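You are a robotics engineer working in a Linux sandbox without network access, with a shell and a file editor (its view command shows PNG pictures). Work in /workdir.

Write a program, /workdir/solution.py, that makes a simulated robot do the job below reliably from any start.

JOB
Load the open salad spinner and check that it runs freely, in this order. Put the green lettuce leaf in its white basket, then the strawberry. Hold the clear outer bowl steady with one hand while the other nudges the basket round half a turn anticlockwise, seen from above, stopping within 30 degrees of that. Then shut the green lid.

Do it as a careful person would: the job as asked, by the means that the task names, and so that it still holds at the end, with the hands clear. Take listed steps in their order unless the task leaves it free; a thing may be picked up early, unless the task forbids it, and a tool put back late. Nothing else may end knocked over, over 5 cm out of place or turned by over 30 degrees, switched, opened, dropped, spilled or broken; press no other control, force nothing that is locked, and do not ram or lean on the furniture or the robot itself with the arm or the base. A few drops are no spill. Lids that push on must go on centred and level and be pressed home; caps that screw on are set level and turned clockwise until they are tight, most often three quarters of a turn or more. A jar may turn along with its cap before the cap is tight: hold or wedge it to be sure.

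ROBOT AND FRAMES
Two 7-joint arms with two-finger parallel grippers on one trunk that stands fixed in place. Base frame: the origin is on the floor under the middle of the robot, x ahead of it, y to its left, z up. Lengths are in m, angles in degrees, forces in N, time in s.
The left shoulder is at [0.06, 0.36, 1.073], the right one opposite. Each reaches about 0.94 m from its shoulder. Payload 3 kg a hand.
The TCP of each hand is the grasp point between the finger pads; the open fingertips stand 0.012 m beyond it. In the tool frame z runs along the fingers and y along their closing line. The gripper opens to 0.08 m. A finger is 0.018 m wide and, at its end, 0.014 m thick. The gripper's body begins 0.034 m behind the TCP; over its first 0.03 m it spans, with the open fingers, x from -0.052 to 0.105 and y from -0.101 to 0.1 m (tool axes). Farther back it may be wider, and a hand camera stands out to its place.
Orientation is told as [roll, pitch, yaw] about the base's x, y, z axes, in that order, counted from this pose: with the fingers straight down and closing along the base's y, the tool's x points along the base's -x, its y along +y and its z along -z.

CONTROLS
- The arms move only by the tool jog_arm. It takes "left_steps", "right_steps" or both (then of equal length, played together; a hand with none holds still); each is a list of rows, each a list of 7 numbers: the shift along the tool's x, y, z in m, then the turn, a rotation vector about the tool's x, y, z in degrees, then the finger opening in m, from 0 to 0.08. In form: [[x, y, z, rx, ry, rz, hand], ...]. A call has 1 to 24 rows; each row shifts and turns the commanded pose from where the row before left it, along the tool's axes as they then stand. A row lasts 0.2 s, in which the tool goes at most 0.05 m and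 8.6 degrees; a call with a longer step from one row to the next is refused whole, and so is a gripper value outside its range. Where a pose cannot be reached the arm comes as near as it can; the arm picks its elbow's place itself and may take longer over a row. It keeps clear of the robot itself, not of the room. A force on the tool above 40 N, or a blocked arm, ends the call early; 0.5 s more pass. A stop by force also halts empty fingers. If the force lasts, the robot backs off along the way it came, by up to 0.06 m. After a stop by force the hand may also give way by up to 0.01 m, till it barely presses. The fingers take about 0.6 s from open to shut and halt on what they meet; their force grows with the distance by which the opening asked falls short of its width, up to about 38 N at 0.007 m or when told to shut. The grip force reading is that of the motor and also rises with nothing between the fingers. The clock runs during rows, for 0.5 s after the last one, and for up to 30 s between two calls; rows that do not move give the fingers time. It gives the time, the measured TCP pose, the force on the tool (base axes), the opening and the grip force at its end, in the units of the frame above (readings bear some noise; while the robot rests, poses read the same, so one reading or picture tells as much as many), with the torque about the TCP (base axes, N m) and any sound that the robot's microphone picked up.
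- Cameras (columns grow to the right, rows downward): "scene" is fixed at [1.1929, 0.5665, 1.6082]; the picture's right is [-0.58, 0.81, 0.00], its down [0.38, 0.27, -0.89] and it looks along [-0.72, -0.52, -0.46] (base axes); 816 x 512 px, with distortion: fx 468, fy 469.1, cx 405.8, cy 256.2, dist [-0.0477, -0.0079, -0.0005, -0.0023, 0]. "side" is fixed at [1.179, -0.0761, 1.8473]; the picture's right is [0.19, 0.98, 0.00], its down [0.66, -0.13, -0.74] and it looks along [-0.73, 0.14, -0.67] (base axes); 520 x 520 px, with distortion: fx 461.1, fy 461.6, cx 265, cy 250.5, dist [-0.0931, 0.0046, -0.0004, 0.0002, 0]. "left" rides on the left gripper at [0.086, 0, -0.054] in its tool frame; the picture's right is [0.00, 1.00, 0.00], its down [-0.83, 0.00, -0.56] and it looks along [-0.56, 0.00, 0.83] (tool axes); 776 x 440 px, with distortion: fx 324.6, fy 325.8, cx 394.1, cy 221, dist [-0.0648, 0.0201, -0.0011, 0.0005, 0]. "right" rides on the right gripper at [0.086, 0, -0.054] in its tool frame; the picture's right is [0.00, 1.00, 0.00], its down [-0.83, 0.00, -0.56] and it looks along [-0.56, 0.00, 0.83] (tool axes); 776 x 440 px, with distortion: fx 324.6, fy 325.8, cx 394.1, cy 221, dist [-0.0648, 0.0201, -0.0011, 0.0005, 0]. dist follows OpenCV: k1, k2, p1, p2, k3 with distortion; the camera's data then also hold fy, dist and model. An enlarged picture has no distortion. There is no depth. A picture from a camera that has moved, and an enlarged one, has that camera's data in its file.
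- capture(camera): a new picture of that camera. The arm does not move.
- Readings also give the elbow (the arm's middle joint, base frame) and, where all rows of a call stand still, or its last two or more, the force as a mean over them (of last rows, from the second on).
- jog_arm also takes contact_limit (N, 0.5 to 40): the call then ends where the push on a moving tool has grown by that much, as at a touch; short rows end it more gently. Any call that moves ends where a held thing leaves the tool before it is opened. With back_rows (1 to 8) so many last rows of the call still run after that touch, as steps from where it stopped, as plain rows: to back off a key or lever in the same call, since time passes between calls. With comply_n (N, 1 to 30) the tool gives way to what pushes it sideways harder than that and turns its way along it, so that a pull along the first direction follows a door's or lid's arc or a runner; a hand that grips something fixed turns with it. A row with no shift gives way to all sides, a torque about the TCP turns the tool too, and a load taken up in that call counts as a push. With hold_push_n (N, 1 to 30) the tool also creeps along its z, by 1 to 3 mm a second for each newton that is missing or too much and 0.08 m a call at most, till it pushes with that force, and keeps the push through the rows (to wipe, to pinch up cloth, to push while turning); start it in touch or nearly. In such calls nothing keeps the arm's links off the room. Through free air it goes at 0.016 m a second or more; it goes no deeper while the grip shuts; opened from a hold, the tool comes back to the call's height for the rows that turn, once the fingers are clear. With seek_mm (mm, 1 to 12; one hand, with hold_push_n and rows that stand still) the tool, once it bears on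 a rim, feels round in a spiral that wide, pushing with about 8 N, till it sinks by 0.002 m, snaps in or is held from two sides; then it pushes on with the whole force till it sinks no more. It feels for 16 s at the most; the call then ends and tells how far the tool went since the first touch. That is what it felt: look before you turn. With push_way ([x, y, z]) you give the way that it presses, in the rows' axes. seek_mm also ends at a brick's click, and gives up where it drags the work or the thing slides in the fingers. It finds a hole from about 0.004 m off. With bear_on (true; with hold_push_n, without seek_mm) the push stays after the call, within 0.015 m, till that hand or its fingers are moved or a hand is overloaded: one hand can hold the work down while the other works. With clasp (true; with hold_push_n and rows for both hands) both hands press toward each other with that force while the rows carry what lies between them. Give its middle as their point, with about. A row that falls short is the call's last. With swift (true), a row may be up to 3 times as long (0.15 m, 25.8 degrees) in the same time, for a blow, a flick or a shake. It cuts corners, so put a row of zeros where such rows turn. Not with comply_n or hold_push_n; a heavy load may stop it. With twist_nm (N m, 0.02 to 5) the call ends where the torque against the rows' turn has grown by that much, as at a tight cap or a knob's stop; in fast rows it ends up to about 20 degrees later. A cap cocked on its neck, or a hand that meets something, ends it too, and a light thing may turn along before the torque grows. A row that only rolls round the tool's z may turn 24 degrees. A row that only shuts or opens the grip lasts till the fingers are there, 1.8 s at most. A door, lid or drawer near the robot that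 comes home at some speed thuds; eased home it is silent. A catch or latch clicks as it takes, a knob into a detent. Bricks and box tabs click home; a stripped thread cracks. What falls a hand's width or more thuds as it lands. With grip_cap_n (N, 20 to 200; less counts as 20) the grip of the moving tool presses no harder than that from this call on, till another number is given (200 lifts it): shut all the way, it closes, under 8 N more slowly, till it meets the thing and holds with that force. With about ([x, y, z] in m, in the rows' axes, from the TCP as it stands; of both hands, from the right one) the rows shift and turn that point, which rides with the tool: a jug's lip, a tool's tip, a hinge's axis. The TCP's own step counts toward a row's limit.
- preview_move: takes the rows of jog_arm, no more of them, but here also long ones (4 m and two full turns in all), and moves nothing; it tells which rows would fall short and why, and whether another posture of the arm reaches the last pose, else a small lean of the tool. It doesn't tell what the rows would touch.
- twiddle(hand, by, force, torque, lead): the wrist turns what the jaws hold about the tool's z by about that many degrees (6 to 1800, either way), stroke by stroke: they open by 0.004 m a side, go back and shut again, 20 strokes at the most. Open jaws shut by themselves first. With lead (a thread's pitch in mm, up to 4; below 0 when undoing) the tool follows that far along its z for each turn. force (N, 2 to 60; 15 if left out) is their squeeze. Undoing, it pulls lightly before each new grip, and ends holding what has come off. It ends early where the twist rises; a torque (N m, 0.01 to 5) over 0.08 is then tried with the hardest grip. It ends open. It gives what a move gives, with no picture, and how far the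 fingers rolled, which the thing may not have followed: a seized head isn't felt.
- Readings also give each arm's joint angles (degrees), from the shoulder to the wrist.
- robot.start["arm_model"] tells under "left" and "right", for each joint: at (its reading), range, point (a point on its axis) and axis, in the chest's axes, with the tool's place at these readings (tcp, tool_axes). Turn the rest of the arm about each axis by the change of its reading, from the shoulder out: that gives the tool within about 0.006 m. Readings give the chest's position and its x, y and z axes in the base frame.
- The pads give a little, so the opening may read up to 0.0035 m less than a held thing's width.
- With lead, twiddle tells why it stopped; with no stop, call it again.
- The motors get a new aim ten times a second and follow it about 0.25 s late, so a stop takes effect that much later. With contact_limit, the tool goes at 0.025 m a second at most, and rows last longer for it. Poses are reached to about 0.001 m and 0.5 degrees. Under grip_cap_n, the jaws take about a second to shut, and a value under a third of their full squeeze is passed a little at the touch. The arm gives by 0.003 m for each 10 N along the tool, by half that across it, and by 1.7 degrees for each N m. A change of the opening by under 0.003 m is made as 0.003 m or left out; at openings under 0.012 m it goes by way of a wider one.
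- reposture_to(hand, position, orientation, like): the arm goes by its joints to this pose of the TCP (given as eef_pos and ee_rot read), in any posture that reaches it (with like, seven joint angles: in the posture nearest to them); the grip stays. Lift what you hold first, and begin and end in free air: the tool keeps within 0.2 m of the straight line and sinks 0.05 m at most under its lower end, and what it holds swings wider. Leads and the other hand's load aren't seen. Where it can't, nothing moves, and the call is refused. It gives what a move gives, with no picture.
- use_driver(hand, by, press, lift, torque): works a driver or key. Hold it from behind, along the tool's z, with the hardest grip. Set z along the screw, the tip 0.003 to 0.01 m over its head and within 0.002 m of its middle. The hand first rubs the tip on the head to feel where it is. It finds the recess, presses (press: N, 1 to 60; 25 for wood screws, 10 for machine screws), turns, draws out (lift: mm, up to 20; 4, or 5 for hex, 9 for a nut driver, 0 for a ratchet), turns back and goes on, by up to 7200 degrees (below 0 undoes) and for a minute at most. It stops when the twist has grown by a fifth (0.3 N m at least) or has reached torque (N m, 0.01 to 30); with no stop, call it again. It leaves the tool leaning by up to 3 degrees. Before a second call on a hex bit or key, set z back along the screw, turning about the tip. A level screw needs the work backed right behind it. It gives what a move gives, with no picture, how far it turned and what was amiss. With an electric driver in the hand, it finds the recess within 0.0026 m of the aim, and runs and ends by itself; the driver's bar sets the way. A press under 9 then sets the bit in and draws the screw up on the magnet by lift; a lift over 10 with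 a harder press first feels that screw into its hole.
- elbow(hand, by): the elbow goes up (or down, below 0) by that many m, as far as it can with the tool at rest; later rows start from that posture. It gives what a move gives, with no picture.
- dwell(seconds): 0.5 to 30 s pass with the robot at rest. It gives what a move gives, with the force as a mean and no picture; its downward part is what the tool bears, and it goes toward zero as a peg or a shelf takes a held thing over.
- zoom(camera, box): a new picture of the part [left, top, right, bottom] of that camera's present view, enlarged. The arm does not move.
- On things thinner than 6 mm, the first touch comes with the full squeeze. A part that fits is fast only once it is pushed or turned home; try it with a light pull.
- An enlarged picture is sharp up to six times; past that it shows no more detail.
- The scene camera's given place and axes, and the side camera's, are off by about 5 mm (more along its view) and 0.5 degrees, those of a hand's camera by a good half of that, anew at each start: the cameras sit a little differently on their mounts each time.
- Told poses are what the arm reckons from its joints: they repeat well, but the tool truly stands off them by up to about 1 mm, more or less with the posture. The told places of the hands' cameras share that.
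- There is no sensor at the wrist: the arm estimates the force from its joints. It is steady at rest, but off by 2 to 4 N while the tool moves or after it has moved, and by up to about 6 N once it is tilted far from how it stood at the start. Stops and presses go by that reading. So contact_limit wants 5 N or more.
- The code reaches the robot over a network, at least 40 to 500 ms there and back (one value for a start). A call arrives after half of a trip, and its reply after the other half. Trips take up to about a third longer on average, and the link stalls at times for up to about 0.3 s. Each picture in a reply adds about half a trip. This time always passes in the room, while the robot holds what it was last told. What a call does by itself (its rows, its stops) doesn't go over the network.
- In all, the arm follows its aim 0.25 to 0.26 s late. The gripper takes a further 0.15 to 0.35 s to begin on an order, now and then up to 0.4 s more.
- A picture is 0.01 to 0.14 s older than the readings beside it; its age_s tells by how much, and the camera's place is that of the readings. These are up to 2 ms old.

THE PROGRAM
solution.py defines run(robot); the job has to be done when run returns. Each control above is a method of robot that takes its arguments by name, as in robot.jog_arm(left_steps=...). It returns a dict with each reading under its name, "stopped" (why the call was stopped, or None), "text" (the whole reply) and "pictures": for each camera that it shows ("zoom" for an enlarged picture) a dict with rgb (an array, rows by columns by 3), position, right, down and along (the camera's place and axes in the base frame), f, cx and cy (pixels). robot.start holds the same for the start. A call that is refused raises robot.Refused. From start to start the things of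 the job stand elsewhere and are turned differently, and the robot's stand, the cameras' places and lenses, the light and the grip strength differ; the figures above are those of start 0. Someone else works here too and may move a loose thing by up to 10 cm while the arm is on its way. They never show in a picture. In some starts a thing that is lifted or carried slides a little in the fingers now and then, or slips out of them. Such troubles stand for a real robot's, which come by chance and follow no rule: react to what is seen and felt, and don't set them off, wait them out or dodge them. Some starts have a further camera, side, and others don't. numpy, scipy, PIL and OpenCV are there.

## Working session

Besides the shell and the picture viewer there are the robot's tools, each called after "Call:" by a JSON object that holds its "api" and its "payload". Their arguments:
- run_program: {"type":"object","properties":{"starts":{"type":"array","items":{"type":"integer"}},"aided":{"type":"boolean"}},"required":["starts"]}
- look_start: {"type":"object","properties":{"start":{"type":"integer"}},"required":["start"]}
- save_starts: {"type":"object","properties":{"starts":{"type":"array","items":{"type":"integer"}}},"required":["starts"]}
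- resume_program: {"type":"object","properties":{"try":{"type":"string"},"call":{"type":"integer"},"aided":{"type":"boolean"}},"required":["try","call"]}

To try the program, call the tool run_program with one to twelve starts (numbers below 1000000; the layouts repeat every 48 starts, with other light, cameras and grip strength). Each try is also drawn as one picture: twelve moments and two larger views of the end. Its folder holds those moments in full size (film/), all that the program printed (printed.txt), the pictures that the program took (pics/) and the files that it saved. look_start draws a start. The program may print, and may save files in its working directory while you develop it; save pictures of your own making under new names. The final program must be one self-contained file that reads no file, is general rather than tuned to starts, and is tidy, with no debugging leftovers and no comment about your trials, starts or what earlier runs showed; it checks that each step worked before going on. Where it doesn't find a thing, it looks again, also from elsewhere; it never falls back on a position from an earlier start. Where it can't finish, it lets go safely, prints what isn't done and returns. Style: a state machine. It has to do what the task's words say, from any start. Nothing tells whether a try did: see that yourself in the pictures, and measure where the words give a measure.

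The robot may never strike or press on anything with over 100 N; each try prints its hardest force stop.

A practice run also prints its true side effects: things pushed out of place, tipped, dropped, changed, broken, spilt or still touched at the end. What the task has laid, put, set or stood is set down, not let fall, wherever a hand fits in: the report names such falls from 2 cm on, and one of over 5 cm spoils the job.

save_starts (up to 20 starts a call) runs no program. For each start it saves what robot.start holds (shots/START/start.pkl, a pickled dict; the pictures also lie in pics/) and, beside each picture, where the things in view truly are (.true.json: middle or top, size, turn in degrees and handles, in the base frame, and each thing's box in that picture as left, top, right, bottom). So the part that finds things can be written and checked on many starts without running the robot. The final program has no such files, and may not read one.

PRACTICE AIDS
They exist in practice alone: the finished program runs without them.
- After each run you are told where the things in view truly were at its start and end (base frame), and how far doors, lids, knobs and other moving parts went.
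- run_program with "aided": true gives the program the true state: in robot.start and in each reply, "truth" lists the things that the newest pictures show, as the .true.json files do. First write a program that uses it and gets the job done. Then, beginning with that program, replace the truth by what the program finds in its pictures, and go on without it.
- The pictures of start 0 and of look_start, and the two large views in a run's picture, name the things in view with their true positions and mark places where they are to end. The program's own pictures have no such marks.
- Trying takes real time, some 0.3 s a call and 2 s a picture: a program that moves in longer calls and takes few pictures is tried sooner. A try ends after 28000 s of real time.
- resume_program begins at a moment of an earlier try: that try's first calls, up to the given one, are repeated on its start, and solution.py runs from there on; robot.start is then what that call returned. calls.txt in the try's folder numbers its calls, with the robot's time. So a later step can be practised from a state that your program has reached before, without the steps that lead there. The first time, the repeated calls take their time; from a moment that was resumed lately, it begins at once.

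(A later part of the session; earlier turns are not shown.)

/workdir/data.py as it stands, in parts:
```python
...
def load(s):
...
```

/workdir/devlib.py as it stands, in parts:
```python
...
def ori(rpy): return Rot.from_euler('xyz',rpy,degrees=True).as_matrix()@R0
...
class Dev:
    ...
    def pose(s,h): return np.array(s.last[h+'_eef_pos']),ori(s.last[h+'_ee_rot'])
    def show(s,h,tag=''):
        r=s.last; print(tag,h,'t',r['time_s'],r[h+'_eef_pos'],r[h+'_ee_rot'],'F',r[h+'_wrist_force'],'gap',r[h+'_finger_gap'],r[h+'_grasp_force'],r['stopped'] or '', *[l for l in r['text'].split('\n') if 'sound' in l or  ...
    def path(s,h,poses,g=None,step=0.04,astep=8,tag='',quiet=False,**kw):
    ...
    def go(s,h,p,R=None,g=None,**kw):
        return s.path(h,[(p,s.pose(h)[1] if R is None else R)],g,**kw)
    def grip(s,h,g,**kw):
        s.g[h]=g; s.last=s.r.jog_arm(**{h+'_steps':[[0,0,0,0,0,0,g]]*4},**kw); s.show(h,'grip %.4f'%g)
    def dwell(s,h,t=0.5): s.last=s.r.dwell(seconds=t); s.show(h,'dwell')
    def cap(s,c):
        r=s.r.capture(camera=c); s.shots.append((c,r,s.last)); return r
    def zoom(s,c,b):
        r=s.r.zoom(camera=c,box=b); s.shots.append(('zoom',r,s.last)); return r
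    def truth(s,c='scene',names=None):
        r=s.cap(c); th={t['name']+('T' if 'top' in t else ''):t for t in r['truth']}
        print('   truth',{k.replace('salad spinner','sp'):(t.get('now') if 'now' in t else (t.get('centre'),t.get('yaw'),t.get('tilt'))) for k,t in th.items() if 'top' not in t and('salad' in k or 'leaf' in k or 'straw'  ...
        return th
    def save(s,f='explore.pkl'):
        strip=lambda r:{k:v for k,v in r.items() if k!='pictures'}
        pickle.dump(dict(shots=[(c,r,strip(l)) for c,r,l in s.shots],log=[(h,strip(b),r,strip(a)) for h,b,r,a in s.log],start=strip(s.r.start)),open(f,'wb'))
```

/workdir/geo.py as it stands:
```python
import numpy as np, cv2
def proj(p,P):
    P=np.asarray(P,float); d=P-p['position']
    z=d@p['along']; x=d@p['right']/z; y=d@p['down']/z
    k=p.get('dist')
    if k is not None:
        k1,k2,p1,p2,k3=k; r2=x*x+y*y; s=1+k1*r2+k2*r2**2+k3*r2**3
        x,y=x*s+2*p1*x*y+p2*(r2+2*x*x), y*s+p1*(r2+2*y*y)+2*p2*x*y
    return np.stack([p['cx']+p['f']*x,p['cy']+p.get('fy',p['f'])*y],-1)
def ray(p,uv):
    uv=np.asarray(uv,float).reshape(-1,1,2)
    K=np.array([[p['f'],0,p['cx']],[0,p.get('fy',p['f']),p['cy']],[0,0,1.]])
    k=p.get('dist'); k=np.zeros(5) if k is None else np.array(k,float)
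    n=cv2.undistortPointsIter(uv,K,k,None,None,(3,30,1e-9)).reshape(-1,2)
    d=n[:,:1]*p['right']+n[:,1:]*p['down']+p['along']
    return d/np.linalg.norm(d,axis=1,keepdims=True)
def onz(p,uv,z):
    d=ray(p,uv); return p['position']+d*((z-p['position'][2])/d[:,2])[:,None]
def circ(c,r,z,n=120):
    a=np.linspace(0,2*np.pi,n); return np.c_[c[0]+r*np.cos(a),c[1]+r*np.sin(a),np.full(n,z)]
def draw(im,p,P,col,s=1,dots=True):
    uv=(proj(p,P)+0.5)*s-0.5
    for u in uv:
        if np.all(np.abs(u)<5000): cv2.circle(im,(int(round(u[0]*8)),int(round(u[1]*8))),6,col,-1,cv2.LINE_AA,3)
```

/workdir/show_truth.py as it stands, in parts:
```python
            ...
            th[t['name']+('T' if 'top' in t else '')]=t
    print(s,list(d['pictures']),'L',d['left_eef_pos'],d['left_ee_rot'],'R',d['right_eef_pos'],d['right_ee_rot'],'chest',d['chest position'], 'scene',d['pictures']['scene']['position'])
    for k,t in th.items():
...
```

View /workdir/runs/004_start0/film.png

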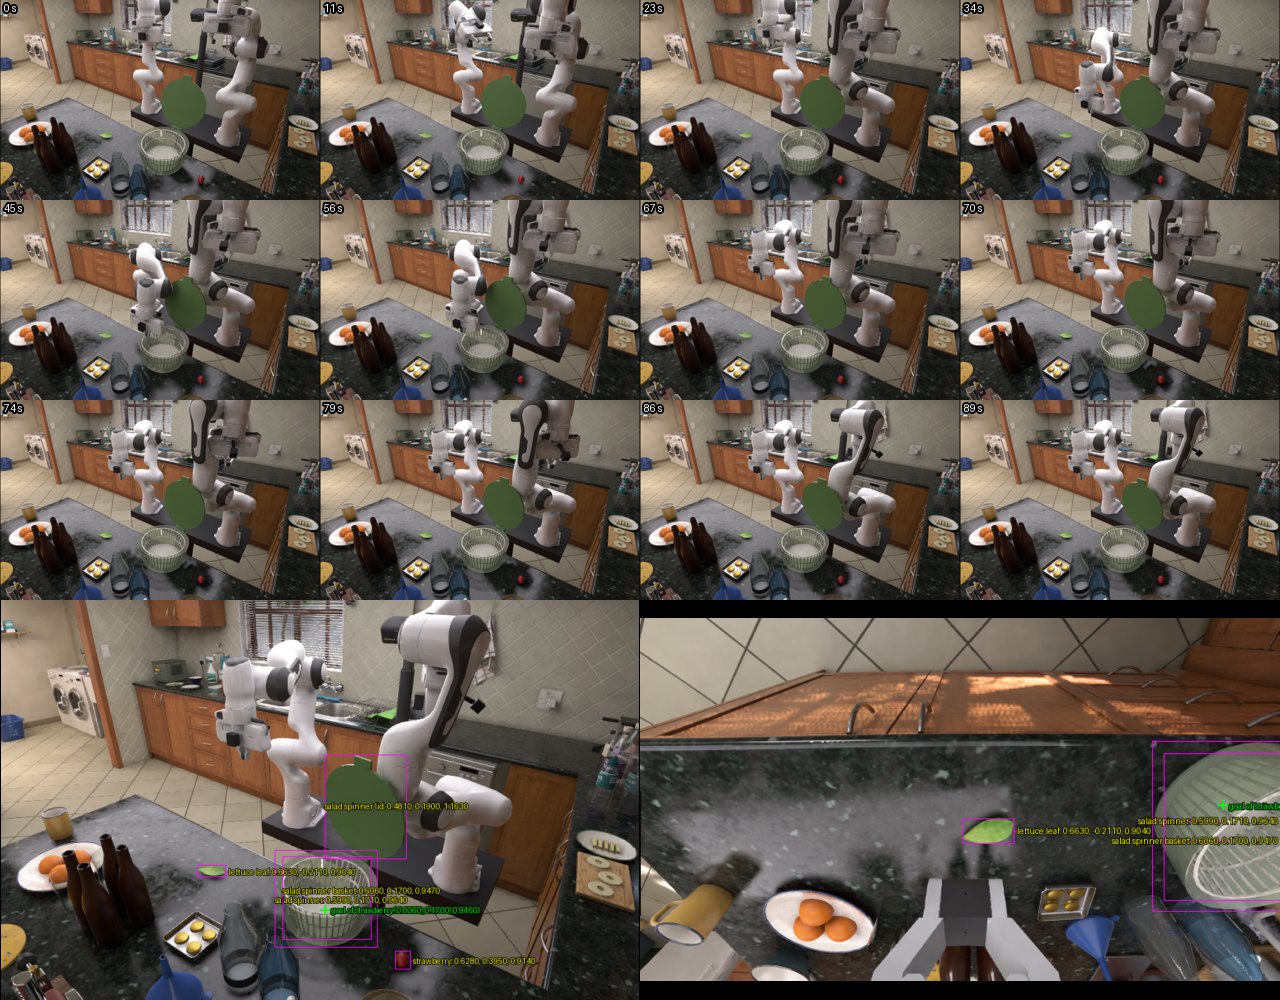

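```bash
cd /workdir; cat > t3.py <<'E'
import pickle,numpy as np
from devlib import *
D=pickle.load(open('runs/004_start0/explore.pkl','rb'))
M=D['start']['arm_model']; chest=np.array(D['start']['chest position'])
def fk(h,q):
    m=M[h]; R=np.eye(3); t=np.zeros(3); P=[];A=[]
    for j in range(7):
        p=np.array(m['point'][j]); a=np.array(m['axis'][j]); a/=np.linalg.norm(a)
        P.append(R@p+t+chest); A.append(R@a)
        Rj=Rot.from_rotvec(a*np.radians(q[j]-m['at'][j])).as_matrix()
        t=t+R@(p-Rj@p); R=R@Rj
    return R@np.array(m['tcp'])+t+chest, R@np.array(m['tool_axes']).T,np.array(P),np.array(A)
def ik(h,q,p,R,W=np.ones(7)):
    for _ in range(6):
        pp,RR,P,A=fk(h,q); e=np.r_[p-pp,Rot.from_matrix(R@RR.T).as_rotvec()]
        J=np.vstack([np.cross(A,pp-P).T,A.T])*W
        q=q+np.degrees(W*(J.T@np.linalg.solve(J@J.T+1e-4*np.eye(6),e)))
    return q
if __name__=='__main__':
  np.set_printoptions(precision=1,suppress=True,linewidth=200)
  for h in M:
    print(h,fk(h,np.zeros(7))[2].round(4).tolist(),fk(h,np.zeros(7))[3].round(2).tolist(),fk(h,np.zeros(7))[0].round(4),fk(h,np.zeros(7))[1].round(2).tolist())
  for f in ['runs/004_start0/explore.pkl']:
    for h,b,rows,a in D['log']:
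        q=np.array(b[h+'_joint angles']); p,R=fk(h,q)[:2]
        if len(rows)<3: continue
        for r in rows:
            p=p+R@r[:3]; R=R@Rot.from_rotvec(np.radians(r[3:6])).as_matrix(); q=ik(h,q,p,R)
        qa=np.array(a[h+'_joint angles'])
        print(h,len(rows),qa,q-qa,(fk(h,qa)[0]-a[h+'_eef_pos'])*1000)
E
python3 t3.py; python3 -c "
import pickle,cv2,numpy as np
D=pickle.load(open('runs/004_start0/explore.pkl','rb'))
ims=[cv2.resize(r['pictures'][c]['rgb'][:,:,::-1],(776,440)) for c,r,l in D['shots'][:6]]
cv2.imwrite('tmp/a.png',np.vstack([np.hstack(ims[i:i+2]) for i in range(0,6,2)]))"
```

```text
left [[0.06, 0.3601, 1.073], [0.06, 0.3601, 1.073], [0.06, 0.3601, 1.389], [0.1425, 0.3601, 1.389], [0.0601, 0.3601, 1.773], [0.0601, 0.3601, 1.773], [-0.0278, 0.3601, 1.88]] [[0.0, 0.0, -1.0], [-0.0, 1.0, 0.0], [-0.0, 0.0, -1.0], [0.0, 1.0, -0.0], [-0.0, 0.0, -1.0], [0.0, 1.0, 0.0], [-0.0, 0.0, -1.0]] [-0.   0.4  2. ] [[1.0, 0.0, 0.0], [-0.0, 1.0, -0.0], [-0.0, 0.0, 1.0]]
right [[0.06, -0.3599, 1.073], [0.06, -0.3599, 1.073], [0.0599, -0.3599, 1.389], [0.1424, -0.3599, 1.3891], [0.06, -0.3599, 1.7731], [0.06, -0.3599, 1.7731], [-0.028, -0.3599, 1.8802]] [[0.0, 0.0, 1.0], [0.0, 1.0, 0.0], [-0.0, 0.0, 1.0], [0.0, 1.0, -0.0], [0.0, 0.0, 1.0], [0.0, 1.0, -0.0], [-0.0, 0.0, 1.0]] [-0.  -0.4  2. ] [[1.0, 0.0, -0.0], [-0.0, 1.0, 0.0], [0.0, -0.0, 1.0]]
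left 3 [  1.1 -17.7  -0.9  84.4  -0.2 113.4   0.3] [ 0.2 -0.1  0.   0.  -0.  -0.1 -0. ] [0.2 0.6 0.1]
right 3 [ 26.2   7.3   5.2  55.1  -0.7 117.8  30.9] [ 0.3 -0.2 -0.5  0.4  0.1 -0.4 -0. ] [-0.4  0.1  0.3]
right 8 [ 27.3 -20.    1.  107.1  56.1  67.4  17.5] [-0.2 -0.   0.2 -0.1 -0.1  0.   0.3] [ 0.1  0.2 -0.1]
right 11 [ -1.7 -30.9  39.6 109.7 -19.3  51.1  48.1] [ 1.1  0.4 -0.7 -0.  -0.4  0.2  0.1] [0.2 0.1 0.6]
right 11 [ 58.9 -27.6 -13.7 110.5  30.2  51.5 -45.3] [ 0.9 -0.1 -0.5 -0.  -0.9 -0.2  0.6] [ 0.8 -0.4  0.1]
left 12 [-12.1 -17.9   8.7  84.3   2.6 113.5  87.3] [-0.  -0.1 -0.2  0.1  0.3 -0.1 -0.1] [ 0.3  0.2 -0.1]
left 23 [-155.2  -72.    10.5   72.3   85.2  170.3  118.5] [113.5  50.7  17.6  11.8 -74.4 -55.7 140.8] [-0.1 -0.3  0. ]
left 22 [-155.   -71.9   10.6   72.3   85.2  170.3  118.8] [ -3.5  -0.7  -3.3   0.3   4.1   2.6 174.1] [-0.1  0.3 -0.1]
right 12 [ 28.3 -22.4  -2.   91.8  -1.3 110.3  26.3] [-0.1  0.  -0.   0.4  0.4 -0.1 -0.2] [ 0.6 -0.5  0.4]
right 8 [ 27.8  -1.2   0.2 108.6   0.2  72.8  27.7] [ 1.3 -0.  -1.4 -0.4 -0.2  0.2  0.3] [ 0.1 -0.5 -0.8]
right 6 [ 26.9  12.5   1.  125.6   0.   42.1  27.6] [ 0.9  0.1 -0.9  0.1 -0.  -0.4  0.4] [ 0.   0.1 -0. ]
right 11 [ 27.   14.1   1.  125.7  -0.1  40.4  27.7] [ 0.   0.7 -0.1  0.2  0.  -0.9 -0. ] [-0.1  0.7  0.5]
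right 4 [ 26.4   1.9   1.6 117.9   0.1  60.4  27.6] [ 0.4 -0.1 -0.5 -0.1  0.1  0.  -0. ] [-0.1 -0.2 -0.1]
right 5 [33.9 29.6  5.7 78.5 -3.3 72.1 40.2] [ 0.3  0.9 -0.1 -1.4  0.2  0.4 -0.3] [ 0.7 -0.5 -0. ]
right 10 [ 20.2 -27.8  -3.6 127.4  -1.5  80.5  17.5] [ 0.6 -0.3 -0.4  0.3 -0.4 -0.2  0.2] [0.1 0.1 0.1]
left 22 [-156.9  -72.5    8.7   72.2   86.4  171.9  118.4] [  9.7  -0.6 -12.6  -9.  -65.8  18.7 113.4] [ 0.1 -0.3 -0.2]
left 22 [-156.8  -72.7    8.7   72.3   86.   172.2  119. ] [  7.6 -24.6  -8.1  20.  -92.1  12.8  85.6] [-0.1  0.4 -0.1]
left 24 [-158.9  -73.2    6.9   72.5   88.1  173.9  118.9] [  3.9 -18.1 -11.   10.5 -60.1  15.5  84.1] [-0.1 -0.2 -0.1]
left 5 [-158.2  -73.9    7.7   72.9   83.9  173.   118.6] [-7.7 -4.4 -3.4  5.3 -4.   3.3 13.7] [-0.   0.1  0.2]
left 24 [-163.7  -74.8    2.6   73.1   89.   177.8  118.5] [  7.6 -15.6  -7.1   7.9 -61.5  12.8  83.3] [-0.2 -0.4  0.1]
left 5 [-164.4  -75.4    2.3   73.9   87.2  178.1  118.8] [ -7.5  -3.6  -3.    3.3 -11.4   3.    6.7] [-0.5  0.1  0. ]
left 24 [-164.4  -75.4    2.2   73.8   86.9  178.2  118.8] [  6.8 -13.6  -8.2   3.2 -58.6  15.4  87.7] [ 0.   0.1 -0.2]
left 4 [-163.7  -76.1    3.1   74.5   82.4  177.1  118.1] [-7.4 -2.5 -3.6  2.3 -7.2  3.8  5.1] [-0.1  0.3 -0.1]
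left 24 [-163.7  -76.1    3.1   74.4   82.4  177.2  118.6] [  1.1 -11.  -17.3   0.7 -31.1  21.4 110. ] [-0.  -0.3 -0.4]
left 3 [-164.5  -76.7    2.8   75.2   80.2  177.5  118.5] [-4.1 -1.8 -1.7  1.6 -7.1  1.7  3.2] [-0.5  0.8  0.4]
left 24 [-164.4  -76.7    2.8   75.1   80.2  177.5  118.4] [ 21.7 -16.1   1.3  17.4  16.6  -1.2 173. ] [-0.2  0.   0.2]
left 4 [-163.7  -77.7    3.9   76.6   74.3  176.5  118.7] [ -5.6  -1.9  -2.6   1.5 -10.2   2.6   0.7] [ 0.2 -0.1 -0.3]
left 24 [-163.7  -77.9    3.8   76.9   73.4  176.6  118.7] [ 22.5 -13.9   3.6  13.8  25.3  -3.6 172.2] [0.2 0.6 0.1]
left 5 [-164.5  -79.9    4.1   79.4   60.2  176.   117.7] [-2.4 -1.5 -0.6  2.5 -8.   0.5  2.7] [-0.3  0.1  0.3]
left 24 [-164.5  -80.1    4.    79.5   59.5  176.2  118. ] [ -1.8   2.4 -14.6 -27.4 -34.9  31.1  64.1] [ 0.   0.4 -0. ]
left 7 [-163.2  -83.9    5.7   87.1   34.   173.2  119.9] [-0.6 -0.5 -0.7  1.1 -0.3 -0.   4. ] [-0.1 -0.   0.1]
left 24 [-163.1  -83.9    5.8   87.1   34.   173.2  119.9] [ -1.3   4.7  -6.1 -33.9 -30.7  32.5  41.4] [ 0.  -0.1 -0.2]
left 12 [-162.9  -89.     1.2   94.8   -2.9  173.3  119.9] [ 5.2  0.1  1.6 -0.1  9.  -0.1 14.1] [ 0.9 -0.1 -0.3]
left 24 [-163.5  -87.4    1.2   92.3   -4.6  174.2  119.6] [  7.8   4.3  12.5 -31.2 -27.   30.9  27.5] [-0.5  0.4  0.3]
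```

View /workdir/tmp/a.png

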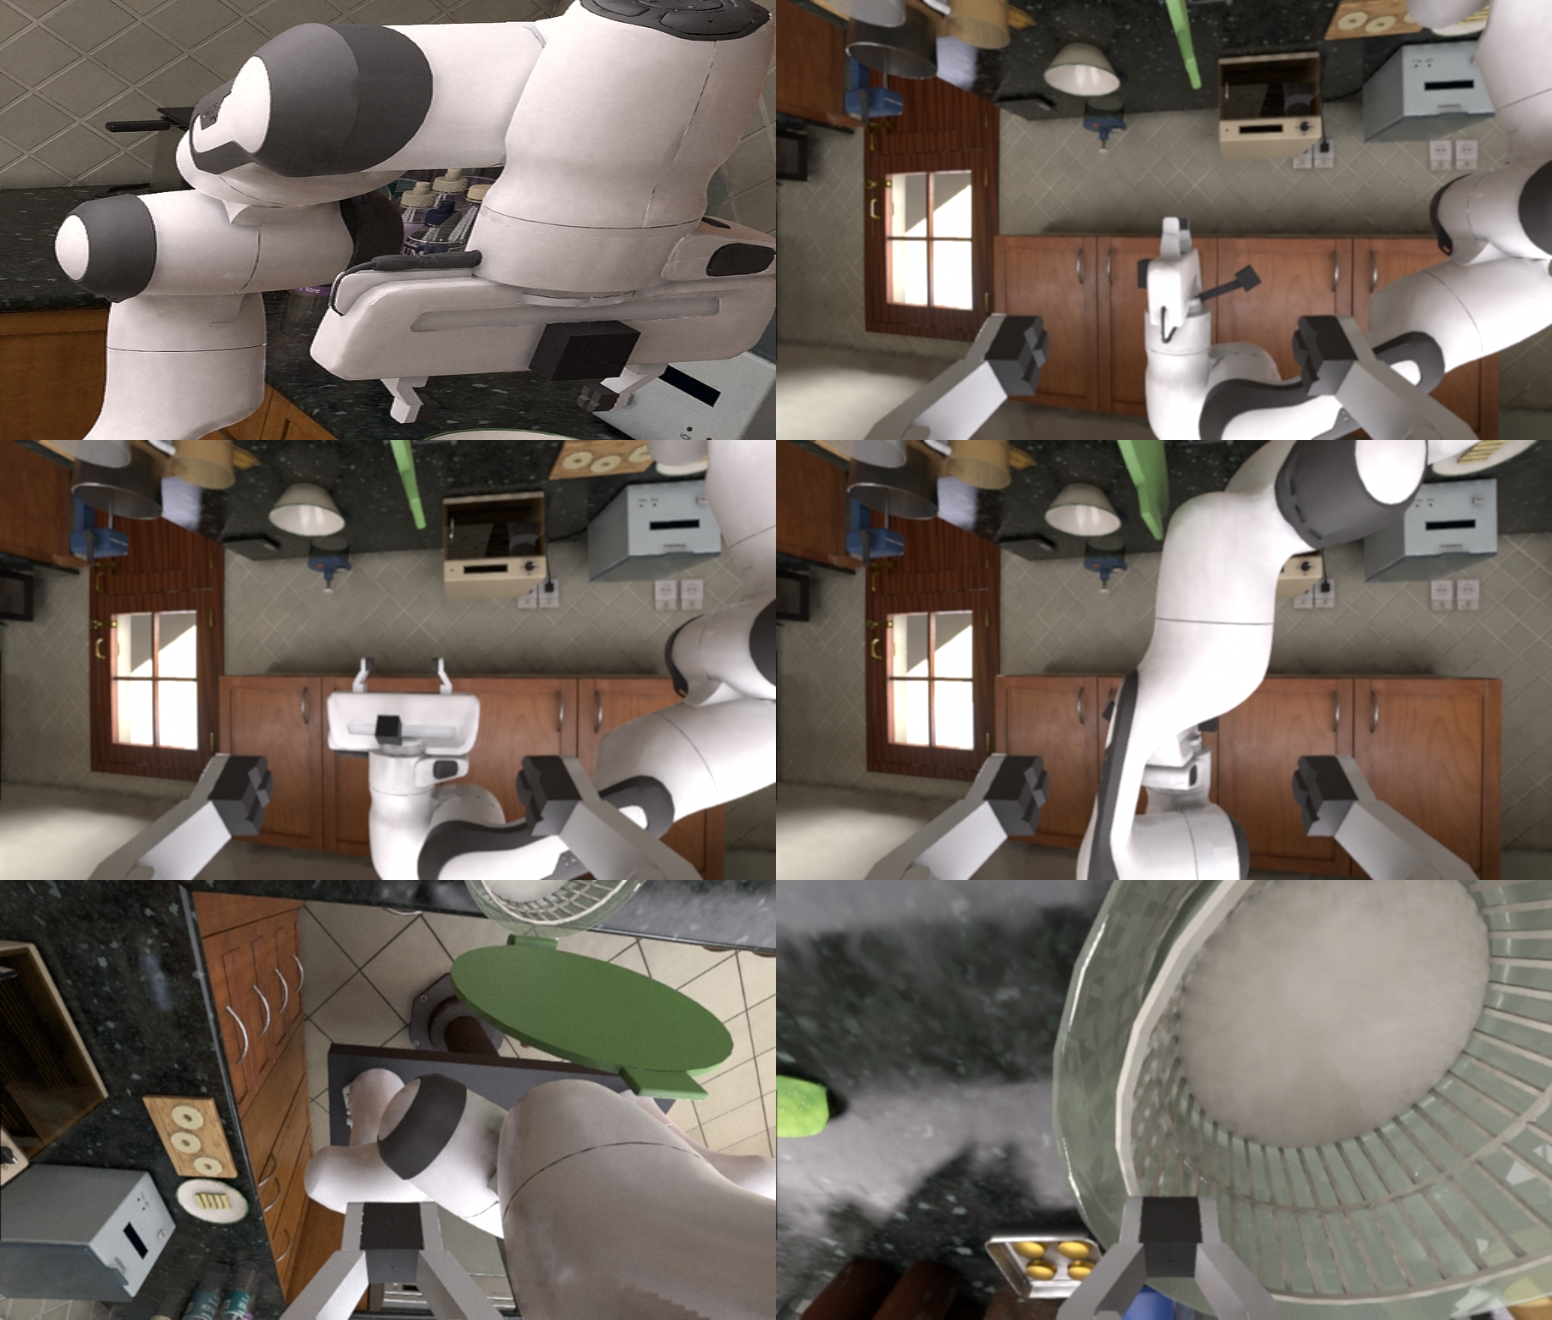

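```bash
cd /workdir; cat > exp.py <<'E'
def run(robot):
    d=Dev(robot)
    try: body(d,robot)
    finally: d.save()
def body(d,robot):
    d.go('left',[0.40,0.36,1.42],ori([0,0,0]),g=0.04)
    d.go('right',[0.40,0.02,1.47],ori([0,-56,80]))
    d.go('right',[0.40,0.05,1.53],ori([0,-56,90]))
    d.zoom('right',[290,120,500,330])
    d.go('left',[0.40,0.36,1.42],ori([0,0,90])); d.zoom('right',[290,120,500,330])
    d.go('left',[0.40,0.36,1.42],ori([0,0,0])); d.go('left',[0.40,0.36,1.42],ori([0,0,-90])); d.zoom('right',[290,120,500,330])
    d.go('left',[0.40,0.36,1.42],ori([0,0,0]))
    d.go('right',[0.4,-0.2,1.40],ori([0,0,0]),g=0.0)
    d.cap('side'); d.cap('scene')
    # reposture
    q=np.array(d.last['left_joint angles']); print(q)
    for dq in ([30,0,-25,0,-10,0,0],[-30,0,25,0,10,0,0]):
        t=d.last['time_s']; like=[float(x) for x in q+dq]
        d.last=robot.reposture_to(hand='left',position=[0.40,0.36,1.42],orientation=[0,0,0],like=like); d.show('left','repost'); print(like,d.last['left_joint angles'],d.last['time_s']-t)
    print(d.last['text'])
    d.go('left',[0.45,0.36,1.30]); print(d.last['left_joint angles'])
    d.go('left',[0.40,0.36,1.42]); print(d.last['left_joint angles'])
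    d.last=robot.reposture_to(hand='left',position=[0.45,0.30,1.20],orientation=[0,0,0],like=[float(x) for x in q]); d.show('left','repost'); print(d.last['left_joint angles'])
    c=np.array([0.706,0.12])
    d.go('left',[c[0]-0.098,c[1],1.06],ori([0,0,0]),g=0.0)
    for r in (0.098,0.104,0.110,0.13):
        d.go('left',[c[0]-r,c[1],1.042],ori([0,0,0])); d.dwell('left')
        d.go('left',[c[0]-r,c[1],1.010],ori([0,0,0]),step=0.0014,contact_limit=5,tag='touch %.3f'%r); d.dwell('left')
        d.go('left',[c[0]-r,c[1],1.042],ori([0,0,0]))
        d.truth()
    # nudge by friction
    d.go('left',[c[0]-0.102,c[1],1.042],ori([0,0,0]))
    d.go('left',[c[0]-0.102,c[1],1.010],ori([0,0,0]),step=0.0014,contact_limit=5,tag='touch'); z=d.last['left_eef_pos'][2]-0.0015
    d.go('left',[c[0]-0.102,c[1],z],ori([0,0,0])); d.dwell('left')
    d.path('left',[([c[0]-0.102*np.cos(np.radians(a)),c[1]-0.102*np.sin(np.radians(a)),z],ori([0,0,a])) for a in np.arange(2.5,46,2.5)],tag='nudge'); d.truth()
    d.go('left',d.pose('left')[0]+[0,0,0.03]); d.truth(); d.dwell('left',3); d.truth()
E
cat devlib.py exp.py > solution.py
```

```text
(no output)
```

Call:
{"api": "run_program", "payload": {"starts": [1], "aided": true}}

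```text
start 1: the program ran to its end; ended at 99 s after 53 calls; force stops 0; side effects: none; picture: runs/005_start1/film.png
truly, at the start (base frame, m): lettuce leaf middle [0.637, -0.223, 0.904], turned -78.0 degrees; salad spinner basket top [0.706, 0.12, 0.916], turned -90.0 degrees; strawberry middle [0.541, 0.183, 0.914], turned -139.0 degrees; salad spinner middle [0.714, 0.12, 0.964], turned -90.0 degrees; salad spinner basket middle [0.706, 0.12, 0.947], turned to 0.0 degrees (shut 0.0, open 360.0); salad spinner lid middle [0.879, 0.12, 1.158], turned to 105.0 degrees (shut 0.0, open 105.0)
truly, at the end (base frame, m): lettuce leaf middle [0.637, -0.223, 0.904], turned -78.0 degrees; salad spinner basket top [0.706, 0.12, 0.916], turned -46.0 degrees; strawberry middle [0.541, 0.183, 0.914], turned -139.0 degrees; salad spinner middle [0.713, 0.12, 0.964], turned -90.0 degrees; salad spinner basket middle [0.706, 0.12, 0.947], turned to 44.2 degrees (shut 0.0, open 360.0); salad spinner lid middle [0.879, 0.12, 1.158], turned to 105.0 degrees (shut 0.0, open 105.0); salad spinner crank middle [0.914, 0.12, 1.103], turned to 0.0 degrees (shut 0.0, open 360.0); plain brew bottle middle [0.9, -0.095, 1.014], turned -90.0 degrees; crown cap middle [0.923, 0.037, 0.908], turned 90.0 degrees; crown cap middle [0.923, 0.083, 0.908], turned 90.0 degrees; crown cap tin middle [0.946, 0.06, 0.91], turned 94.0 degrees; plain brew bottle middle [0.9, -0.17, 1.014], turned -90.0 degrees; soda carafe middle [0.946, 0.22, 0.995], turned -90.0 degrees; crown cap middle [0.969, 0.037, 0.908], turned 90.0 degrees; crown cap middle [0.969, 0.083, 0.908], turned 90.0 degrees; plain brew bottle middle [0.985, -0.095, 1.014], turned -90.0 degrees
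truly, parts that move: salad spinner basket turns from 0 (shut) to 360 (open) degrees: 0 at the start, -0.1 to 44.8 on the way, 44.2 at the end; salad spinner lid turns from 0 (shut) to 105 (open) degrees: 105 at the start, 105 to 105 on the way, 105 at the end; salad spinner crank turns from 0 (shut) to 360 (open) degrees: 0 at the start, 0 to 0 on the way, 0 at the end
59, 0.1191, 1.0423] [0.0, 0.0, 0.3] F [0.8, 1.8, 2.6] gap 0.0 16.1 
   truth {'lettuce leaf': ([0.637, -0.223, 0.904], -78.0, 0), 'strawberry': ([0.541, 0.183, 0.914], -139.0, 0), 'sp': ([0.713, 0.12, 0.964], -90.0, 0), 'sp basket': 0.5, 'sp lid': 105.0, 'sp crank': 0.0}
 left t 70.7 [0.5755, 0.1201, 1.0413] [0.0, 0.0, -0.2] F [0.8, 1.1, 1.6] gap 0.0 16.0 
dwell left t 72.2 [0.5756, 0.1199, 1.0417] [0.0, 0.0, -0.2] F [0.8, 1.0, 1.7] gap 0.0 16.4 
touch 0.130 left t 75.5 [0.5756, 0.1206, 1.0317] [0.0, 0.0, -0.2] F [0.2, 1.8, 0.5] gap 0.0 16.4 stopped in row 11 (left hand): the force on the tool changed by as much as was asked; the commanded pose now lies on the row's line, as far along as the tool got
dwell left t 77.0 [0.5756, 0.1205, 1.0317] [0.0, 0.0, -0.2] F [0.0, 1.5, 0.3] gap 0.0 16.4 
 left t 78.2 [0.5761, 0.1198, 1.0416] [0.1, 0.0, 0.3] F [0.6, 2.0, 1.2] gap 0.0 16.6 
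   truth {'lettuce leaf': ([0.637, -0.223, 0.904], -78.0, 0), 'strawberry': ([0.541, 0.183, 0.914], -139.0, 0), 'sp': ([0.713, 0.12, 0.964], -90.0, 0), 'sp basket': 0.5, 'sp lid': 105.0, 'sp crank': 0.0}
 left t 80.2 [0.6041, 0.1199, 1.043] [0.0, 0.0, -0.2] F [0.3, 1.1, 1.0] gap 0.0 16.3 
touch left t 84.4 [0.604, 0.1196, 1.0246] [0.0, 0.0, -0.2] F [-0.9, 1.0, 0.7] gap 0.0 16.0 stopped in row 16 (left hand): the force on the tool changed by as much as was asked; the commanded pose now lies on the row's line, as far along as the tool got
 left t 85.6 [0.6041, 0.1202, 1.0248] [0.0, -0.2, 0.3] F [0.8, 0.7, 3.6] gap 0.0 15.9 
dwell left t 87.0 [0.6041, 0.1203, 1.0248] [0.0, -0.2, 0.3] F [1.3, 0.6, 3.3] gap 0.0 16.9 
nudge left t 91.6 [0.6335, 0.0487, 1.0246] [0.1, -0.1, 45.1] F [-1.4, 1.6, 6.1] gap 0.0 17.4 
   truth {'lettuce leaf': ([0.637, -0.223, 0.904], -78.0, 0), 'strawberry': ([0.541, 0.183, 0.914], -139.0, 0), 'sp': ([0.713, 0.12, 0.964], -90.0, 0), 'sp basket': 44.8, 'sp lid': 105.0, 'sp crank': 0.0}
 left t 93.6 [0.6339, 0.0493, 1.0512] [0.2, 0.0, 45.0] F [-0.2, 1.7, 1.2] gap 0.0 16.9 
   truth {'lettuce leaf': ([0.637, -0.223, 0.904], -78.0, 0), 'strawberry': ([0.541, 0.183, 0.914], -139.0, 0), 'sp': ([0.713, 0.12, 0.964], -90.0, 0), 'sp basket': 44.2, 'sp lid': 105.0, 'sp crank': 0.0}
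dwell left t 98.3 [0.6337, 0.0491, 1.0515] [0.2, 0.0, 45.0] F [-0.8, 1.3, 2.0] gap 0.0 17.0 
   truth {'lettuce leaf': ([0.637, -0.223, 0.904], -78.0, 0), 'strawberry': ([0.541, 0.183, 0.914], -139.0, 0), 'sp': ([0.713, 0.12, 0.964], -90.0, 0), 'sp basket': 44.2, 'sp lid': 105.0, 'sp crank': 0.0}
```

```bash
cd /workdir; grep -E "repost|^\[|touch" runs/005_start1/printed.txt | cut -c1-130; cat > t4.py <<'E'
import pickle,cv2,numpy as np
from geo import *; from devlib import *
D=pickle.load(open('runs/005_start1/explore.pkl','rb'))
ims=[]
for k,(c,r,l) in enumerate(D['shots'][:3]):
    p=r['pictures'][c]; T=np.array(l['left_eef_pos']); R=ori(l['left_ee_rot'])
    res=0.0005; a=np.arange(-.13,.13,res); z=np.arange(-.27,.02,res)
    A,Z=np.meshgrid(a,z); ax=R[:,0] if k==0 else R[:,1]
    G=T+A[...,None]*ax+Z[...,None]*R[:,2]
    uv=proj(p,G).astype(np.float32); im=cv2.remap(p['rgb'][:,:,::-1].copy(),uv[...,0],uv[...,1],cv2.INTER_CUBIC)
    for v in np.arange(-.12,.121,.02): x=int(round((v+.13)/res)); im[::3,x]=(0,255,0); cv2.putText(im,'%d'%round(v*1000),(x-12,10),0,.35,(0,255,255))
    for v in np.arange(-.26,.021,.02):
        y=min(int(round((v+.27)/res)),im.shape[0]-1); im[y,::3]=(0,255,0); cv2.putText(im,'%d'%round(v*1000),(0,y),0,.35,(0,255,255))
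    ims.append(im); print((p['position']-T)@R)
cv2.imwrite('tmp/a.png',np.hstack(ims))
E
python3 t4.py
```

```text
[ 20.5 -27.  -12.1  91.7  -6.1 114.5   7.2]
repost left t 29.1 [0.3999, 0.3596, 1.4207] [0.1, -0.3, 0.1] F [-0.2, -0.2, 1.2] gap 0.04 0.0 
[50.5, -27.0, -37.1, 91.7, -16.1, 114.5, 7.2] [45.6, -31.0, -25.2, 90.9, -14.5, 116.7, 17.0] 3.1000000000000014
repost left t 31.9 [0.3995, 0.3598, 1.4198] [0.3, -0.2, -0.1] F [-0.6, 1.7, -0.1] gap 0.04 0.1 
[-9.5, -27.0, 12.9, 91.7, 3.9000000000000004, 114.5, 7.2] [-8.9, -26.3, 5.5, 91.7, 2.3, 114.3, -3.2] 2.799999999999997
[-8.2, -27.8, 5.8, 112.6, 2.8, 95.1, -2.9]
[-8.1, -26.0, 4.8, 91.5, 2.4, 114.3, -2.8]
repost left t 37.8 [0.4502, 0.2998, 1.2004] [0.1, 0.1, 0.1] F [1.0, 0.7, 0.6] gap 0.04 0.0 
[-12.7, -31.3, 16.8, 128.9, 8.6, 81.6, 0.5]
touch 0.098 left t 47.0 [0.608, 0.1202, 1.0248] [-0.1, -0.1, -0.1] F [2.4, 3.0, 1.8] gap 0.0 15.8 stopped in row 15 (left hand): t
touch 0.104 left t 57.2 [0.6023, 0.1193, 1.0249] [-0.2, -0.1, -0.1] F [-1.0, 0.4, 0.1] gap 0.0 16.5 stopped in row 16 (left hand):
touch 0.110 left t 66.3 [0.5967, 0.12, 1.0287] [0.1, 0.1, -0.2] F [0.8, 0.8, 0.2] gap 0.0 16.0 stopped in row 11 (left hand): the 
touch 0.130 left t 75.5 [0.5756, 0.1206, 1.0317] [0.0, 0.0, -0.2] F [0.2, 1.8, 0.5] gap 0.0 16.4 stopped in row 11 (left hand): th
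touch left t 84.4 [0.604, 0.1196, 1.0246] [0.0, 0.0, -0.2] F [-0.9, 1.0, 0.7] gap 0.0 16.0 stopped in row 16 (left hand): the forc
[ 0.0010199  -0.4026     -0.06869832]
[ 0.40270968  0.00192843 -0.06611659]
[-4.02401307e-01 -3.97678190e-04 -6.86000000e-02]
```

View /workdir/tmp/a.png

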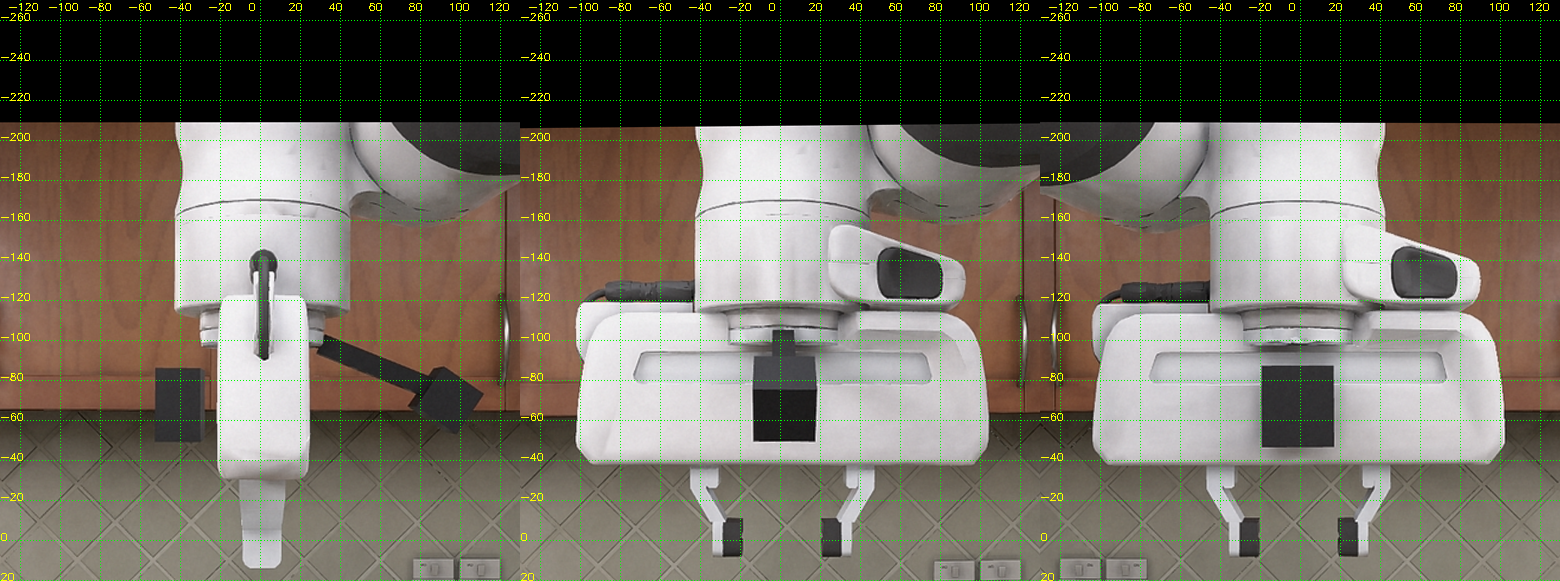

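```bash
cd /workdir; cat > t5.py <<'E'
import numpy as np
from scipy.spatial.transform import Rotation as Rot
from scipy.optimize import minimize
def boxpts(lo,hi,s=0.003):
    g=[np.linspace(a,b,max(2,int((b-a)/s)+1)) for a,b in zip(lo,hi)]
    G=np.stack(np.meshgrid(*g,indexing='ij'),-1).reshape(-1,3)
    return G[((G==lo)|(G==hi)).sum(1)>=1]
body=boxpts([-.018,-.102,-.115],[.018,.102,-.034],.004)
body=body[(np.abs(body[:,1])-.096)+(body[:,2]+.034)<=0.0001+0.0]
body[:,0]*=1+np.clip((-body[:,2]-.05)/.05,0,1)*0.7*(1-np.clip(np.abs(body[:,1])/.1,0,1))
box=boxpts([-.052,-.016,-.083],[-.029,.016,-.046],.005)
cam=boxpts([-.013,-.013,-.013],[.013,.013,.013],.005)@Rot.from_euler('y',-34,degrees=True).as_matrix().T+[.092,0,-.068]
a=np.linspace(0,6.28,40); l7=np.vstack([np.c_[.045*np.cos(a),.045*np.sin(a),np.full(40,z)] for z in np.arange(-.2,-.11,.01)])
fing=np.vstack([boxpts([-.009,s*.03-.008,-.034],[.009,s*.03+.008,.012],.008) for s in(1,-1)])
H=np.vstack([body,box,cam,l7,fing])
def seg(p,a,b):
    a=np.array(a);b=np.array(b); t=np.clip((p-a)@(b-a)/((b-a)@(b-a)),0,1); return np.linalg.norm(p-a-t[...,None]*(b-a),axis=-1)
def clear(P):
    r=np.hypot(P[...,0],P[...,1]); p=np.stack([r,P[...,2]],-1)
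    d=np.minimum(seg(p,[.084,.916],[.104,1.011])-.0025,seg(p,[.100,.9],[.1225,1.0177])-.0025)
    return np.minimum(d,P[...,2]-.916+.002).min(-1)
def pose(rx,ry): return np.diag([-1.,1,-1])@Rot.from_rotvec([rx,ry,0],degrees=True).as_matrix()
def lowest(R,xy,m):
    zs=np.arange(1.01,.92,-.002); P=H@R.T+[*xy,0]
    P=P[P[:,2]+.92<1.03]
    for z in zs:
        c=clear(P+[0,0,z])
        if c<m: return z+ (m-c)*0.7
    return z
if __name__=='__main__':
  for m in (0.004,):
    for rx in (0,15,20,25,30,35):
        for ry in (0,-10,-20,-30,-40):
            R=pose(rx,ry)
            b=min((lowest(R,(x,y),m),x,y) for x in np.arange(-.04,.061,.02) for y in np.arange(-.06,.061,.015))
            r=minimize(lambda v:lowest(R,v,m),b[1:],method='Nelder-Mead',options=dict(initial_simplex=np.array(b[1:])+[[0,0],[.008,0],[0,.008]],xatol=5e-4,fatol=2e-4))
            print(m,rx,ry,r.x.round(4),'tcp z %.4f'%r.fun,'item z %.4f'%(r.fun+R[2,2]*.006),'toolz',R[:,2].round(2),flush=True)
E
python3 t5.py
```

```text
0.004 0 0 [0. 0.] tcp z 0.9768 item z 0.9708 toolz [ 0.  0. -1.]
0.004 0 -10 [0.0211 0.    ] tcp z 0.9786 item z 0.9727 toolz [ 0.17  0.   -0.98]
0.004 0 -20 [0.0314 0.    ] tcp z 0.9832 item z 0.9775 toolz [ 0.34  0.   -0.94]
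0.004 0 -30 [0.0386 0.    ] tcp z 0.9891 item z 0.9839 toolz [ 0.5   0.   -0.87]
0.004 0 -40 [0.0408 0.    ] tcp z 0.9963 item z 0.9917 toolz [ 0.64  0.   -0.77]
0.004 15 0 [ 0.004  -0.0241] tcp z 0.9610 item z 0.9552 toolz [ 0.   -0.26 -0.97]
0.004 15 -10 [ 0.0238 -0.0262] tcp z 0.9648 item z 0.9591 toolz [ 0.17 -0.26 -0.95]
0.004 15 -20 [ 0.0377 -0.0296] tcp z 0.9707 item z 0.9653 toolz [ 0.34 -0.25 -0.91]
0.004 15 -30 [ 0.0454 -0.0286] tcp z 0.9766 item z 0.9716 toolz [ 0.49 -0.25 -0.83]
0.004 15 -40 [ 0.048  -0.0256] tcp z 0.9828 item z 0.9784 toolz [ 0.64 -0.24 -0.73]
0.004 20 0 [ 0.007  -0.0344] tcp z 0.9570 item z 0.9514 toolz [ 0.   -0.34 -0.94]
0.004 20 -10 [ 0.0272 -0.035 ] tcp z 0.9602 item z 0.9547 toolz [ 0.17 -0.34 -0.92]
0.004 20 -20 [ 0.0387 -0.0349] tcp z 0.9661 item z 0.9608 toolz [ 0.34 -0.34 -0.88]
0.004 20 -30 [ 0.0455 -0.0336] tcp z 0.9762 item z 0.9713 toolz [ 0.49 -0.33 -0.81]
0.004 20 -40 [ 0.0499 -0.0322] tcp z 0.9820 item z 0.9778 toolz [ 0.63 -0.31 -0.71]
0.004 25 0 [ 0.0109 -0.0454] tcp z 0.9562 item z 0.9508 toolz [ 0.   -0.42 -0.91]
0.004 25 -10 [ 0.026  -0.0423] tcp z 0.9642 item z 0.9588 toolz [ 0.17 -0.42 -0.89]
0.004 25 -20 [ 0.038  -0.0391] tcp z 0.9722 item z 0.9671 toolz [ 0.33 -0.41 -0.85]
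0.004 25 -30 [ 0.0451 -0.0369] tcp z 0.9786 item z 0.9739 toolz [ 0.48 -0.4  -0.78]
0.004 25 -40 [ 0.0499 -0.0372] tcp z 0.9884 item z 0.9843 toolz [ 0.62 -0.39 -0.68]
0.004 30 0 [ 0.0058 -0.0496] tcp z 0.9663 item z 0.9611 toolz [ 0.   -0.5  -0.87]
0.004 30 -10 [ 0.023  -0.0469] tcp z 0.9721 item z 0.9670 toolz [ 0.17 -0.5  -0.85]
0.004 30 -20 [ 0.0361 -0.0438] tcp z 0.9801 item z 0.9752 toolz [ 0.33 -0.49 -0.81]
0.004 30 -30 [ 0.0435 -0.0423] tcp z 0.9882 item z 0.9838 toolz [ 0.48 -0.48 -0.74]
0.004 30 -40 [ 0.0494 -0.0422] tcp z 0.9963 item z 0.9924 toolz [ 0.61 -0.46 -0.64]
0.004 35 0 [ 0.002 -0.054] tcp z 0.9761 item z 0.9712 toolz [ 0.   -0.57 -0.82]
0.004 35 -10 [ 0.0217 -0.0514] tcp z 0.9821 item z 0.9773 toolz [ 0.16 -0.57 -0.8 ]
0.004 35 -20 [ 0.034 -0.049] tcp z 0.9882 item z 0.9836 toolz [ 0.32 -0.56 -0.76]
0.004 35 -30 [ 0.0434 -0.0471] tcp z 0.9961 item z 0.9920 toolz [ 0.47 -0.55 -0.69]
0.004 35 -40 [ 0.0494 -0.0467] tcp z 0.9982 item z 0.9946 toolz [ 0.6  -0.53 -0.6 ]
```

```bash
cd /workdir; cat > exp.py <<'E'
def run(robot):
    d=Dev(robot)
    try: body(d,robot)
    finally: d.save()
def body(d,robot):
    c=np.array([0.706,0.12])
    d.go('left',[0.35,0.40,1.35],ori([0,0,0]))
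    d.go('right',[0.58,-0.223,1.08],ori([0,0,12])); d.cap('right')
    d.go('right',[0.637,-0.223,0.96],ori([0,0,12]),g=0.07); d.cap('right')
    d.go('right',[0.637,-0.223,0.914],step=0.02); d.cap('right')
    for g in (0.050,0.046,0.043,0.040,0.037): d.grip('right',g)
    d.cap('right')
    d.go('right',[0.637,-0.223,1.08]); d.cap('right'); d.truth()
    d.go('right',[c[0]-0.02,c[1]-0.02,1.08],ori([0,-10,12])); d.go('right',[c[0]-0.02,c[1]-0.02,1.015]); d.truth()
    d.grip('right',0.07); d.truth()
    d.go('right',[c[0]-0.02,c[1]-0.02,1.10]); d.cap('right'); d.go('right',[0.45,-0.3,1.25],ori([0,0,0]))
    # strawberry, long axis at -49 degrees
    d.go('left',[0.48,0.22,1.08],ori([0,0,-49])); d.cap('left')
    d.go('left',[0.45,0.20,1.0],ori([0,0,0])); d.cap('left')
    d.go('left',[0.47,0.183,0.96],ori([0,-35,0]),g=0.06); d.cap('left')
    d.go('left',[0.537,0.183,0.919],ori([0,-35,0]),step=0.02); d.cap('left')
    for g in (0.038,0.034,0.031,0.028,0.025,0.0): d.grip('left',g)
    d.cap('left')
    d.go('left',[0.50,0.183,1.08]); d.cap('left'); d.truth()
    d.go('left',[c[0],c[1],1.08],ori([0,0,0])); d.go('left',[c[0],c[1],0.99]); d.truth()
    d.grip('left',0.05); d.truth()
    d.go('left',[c[0]-0.02,c[1],1.15]); d.cap('left')
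E
cat devlib.py exp.py > solution.py
```

```text
(no output)
```

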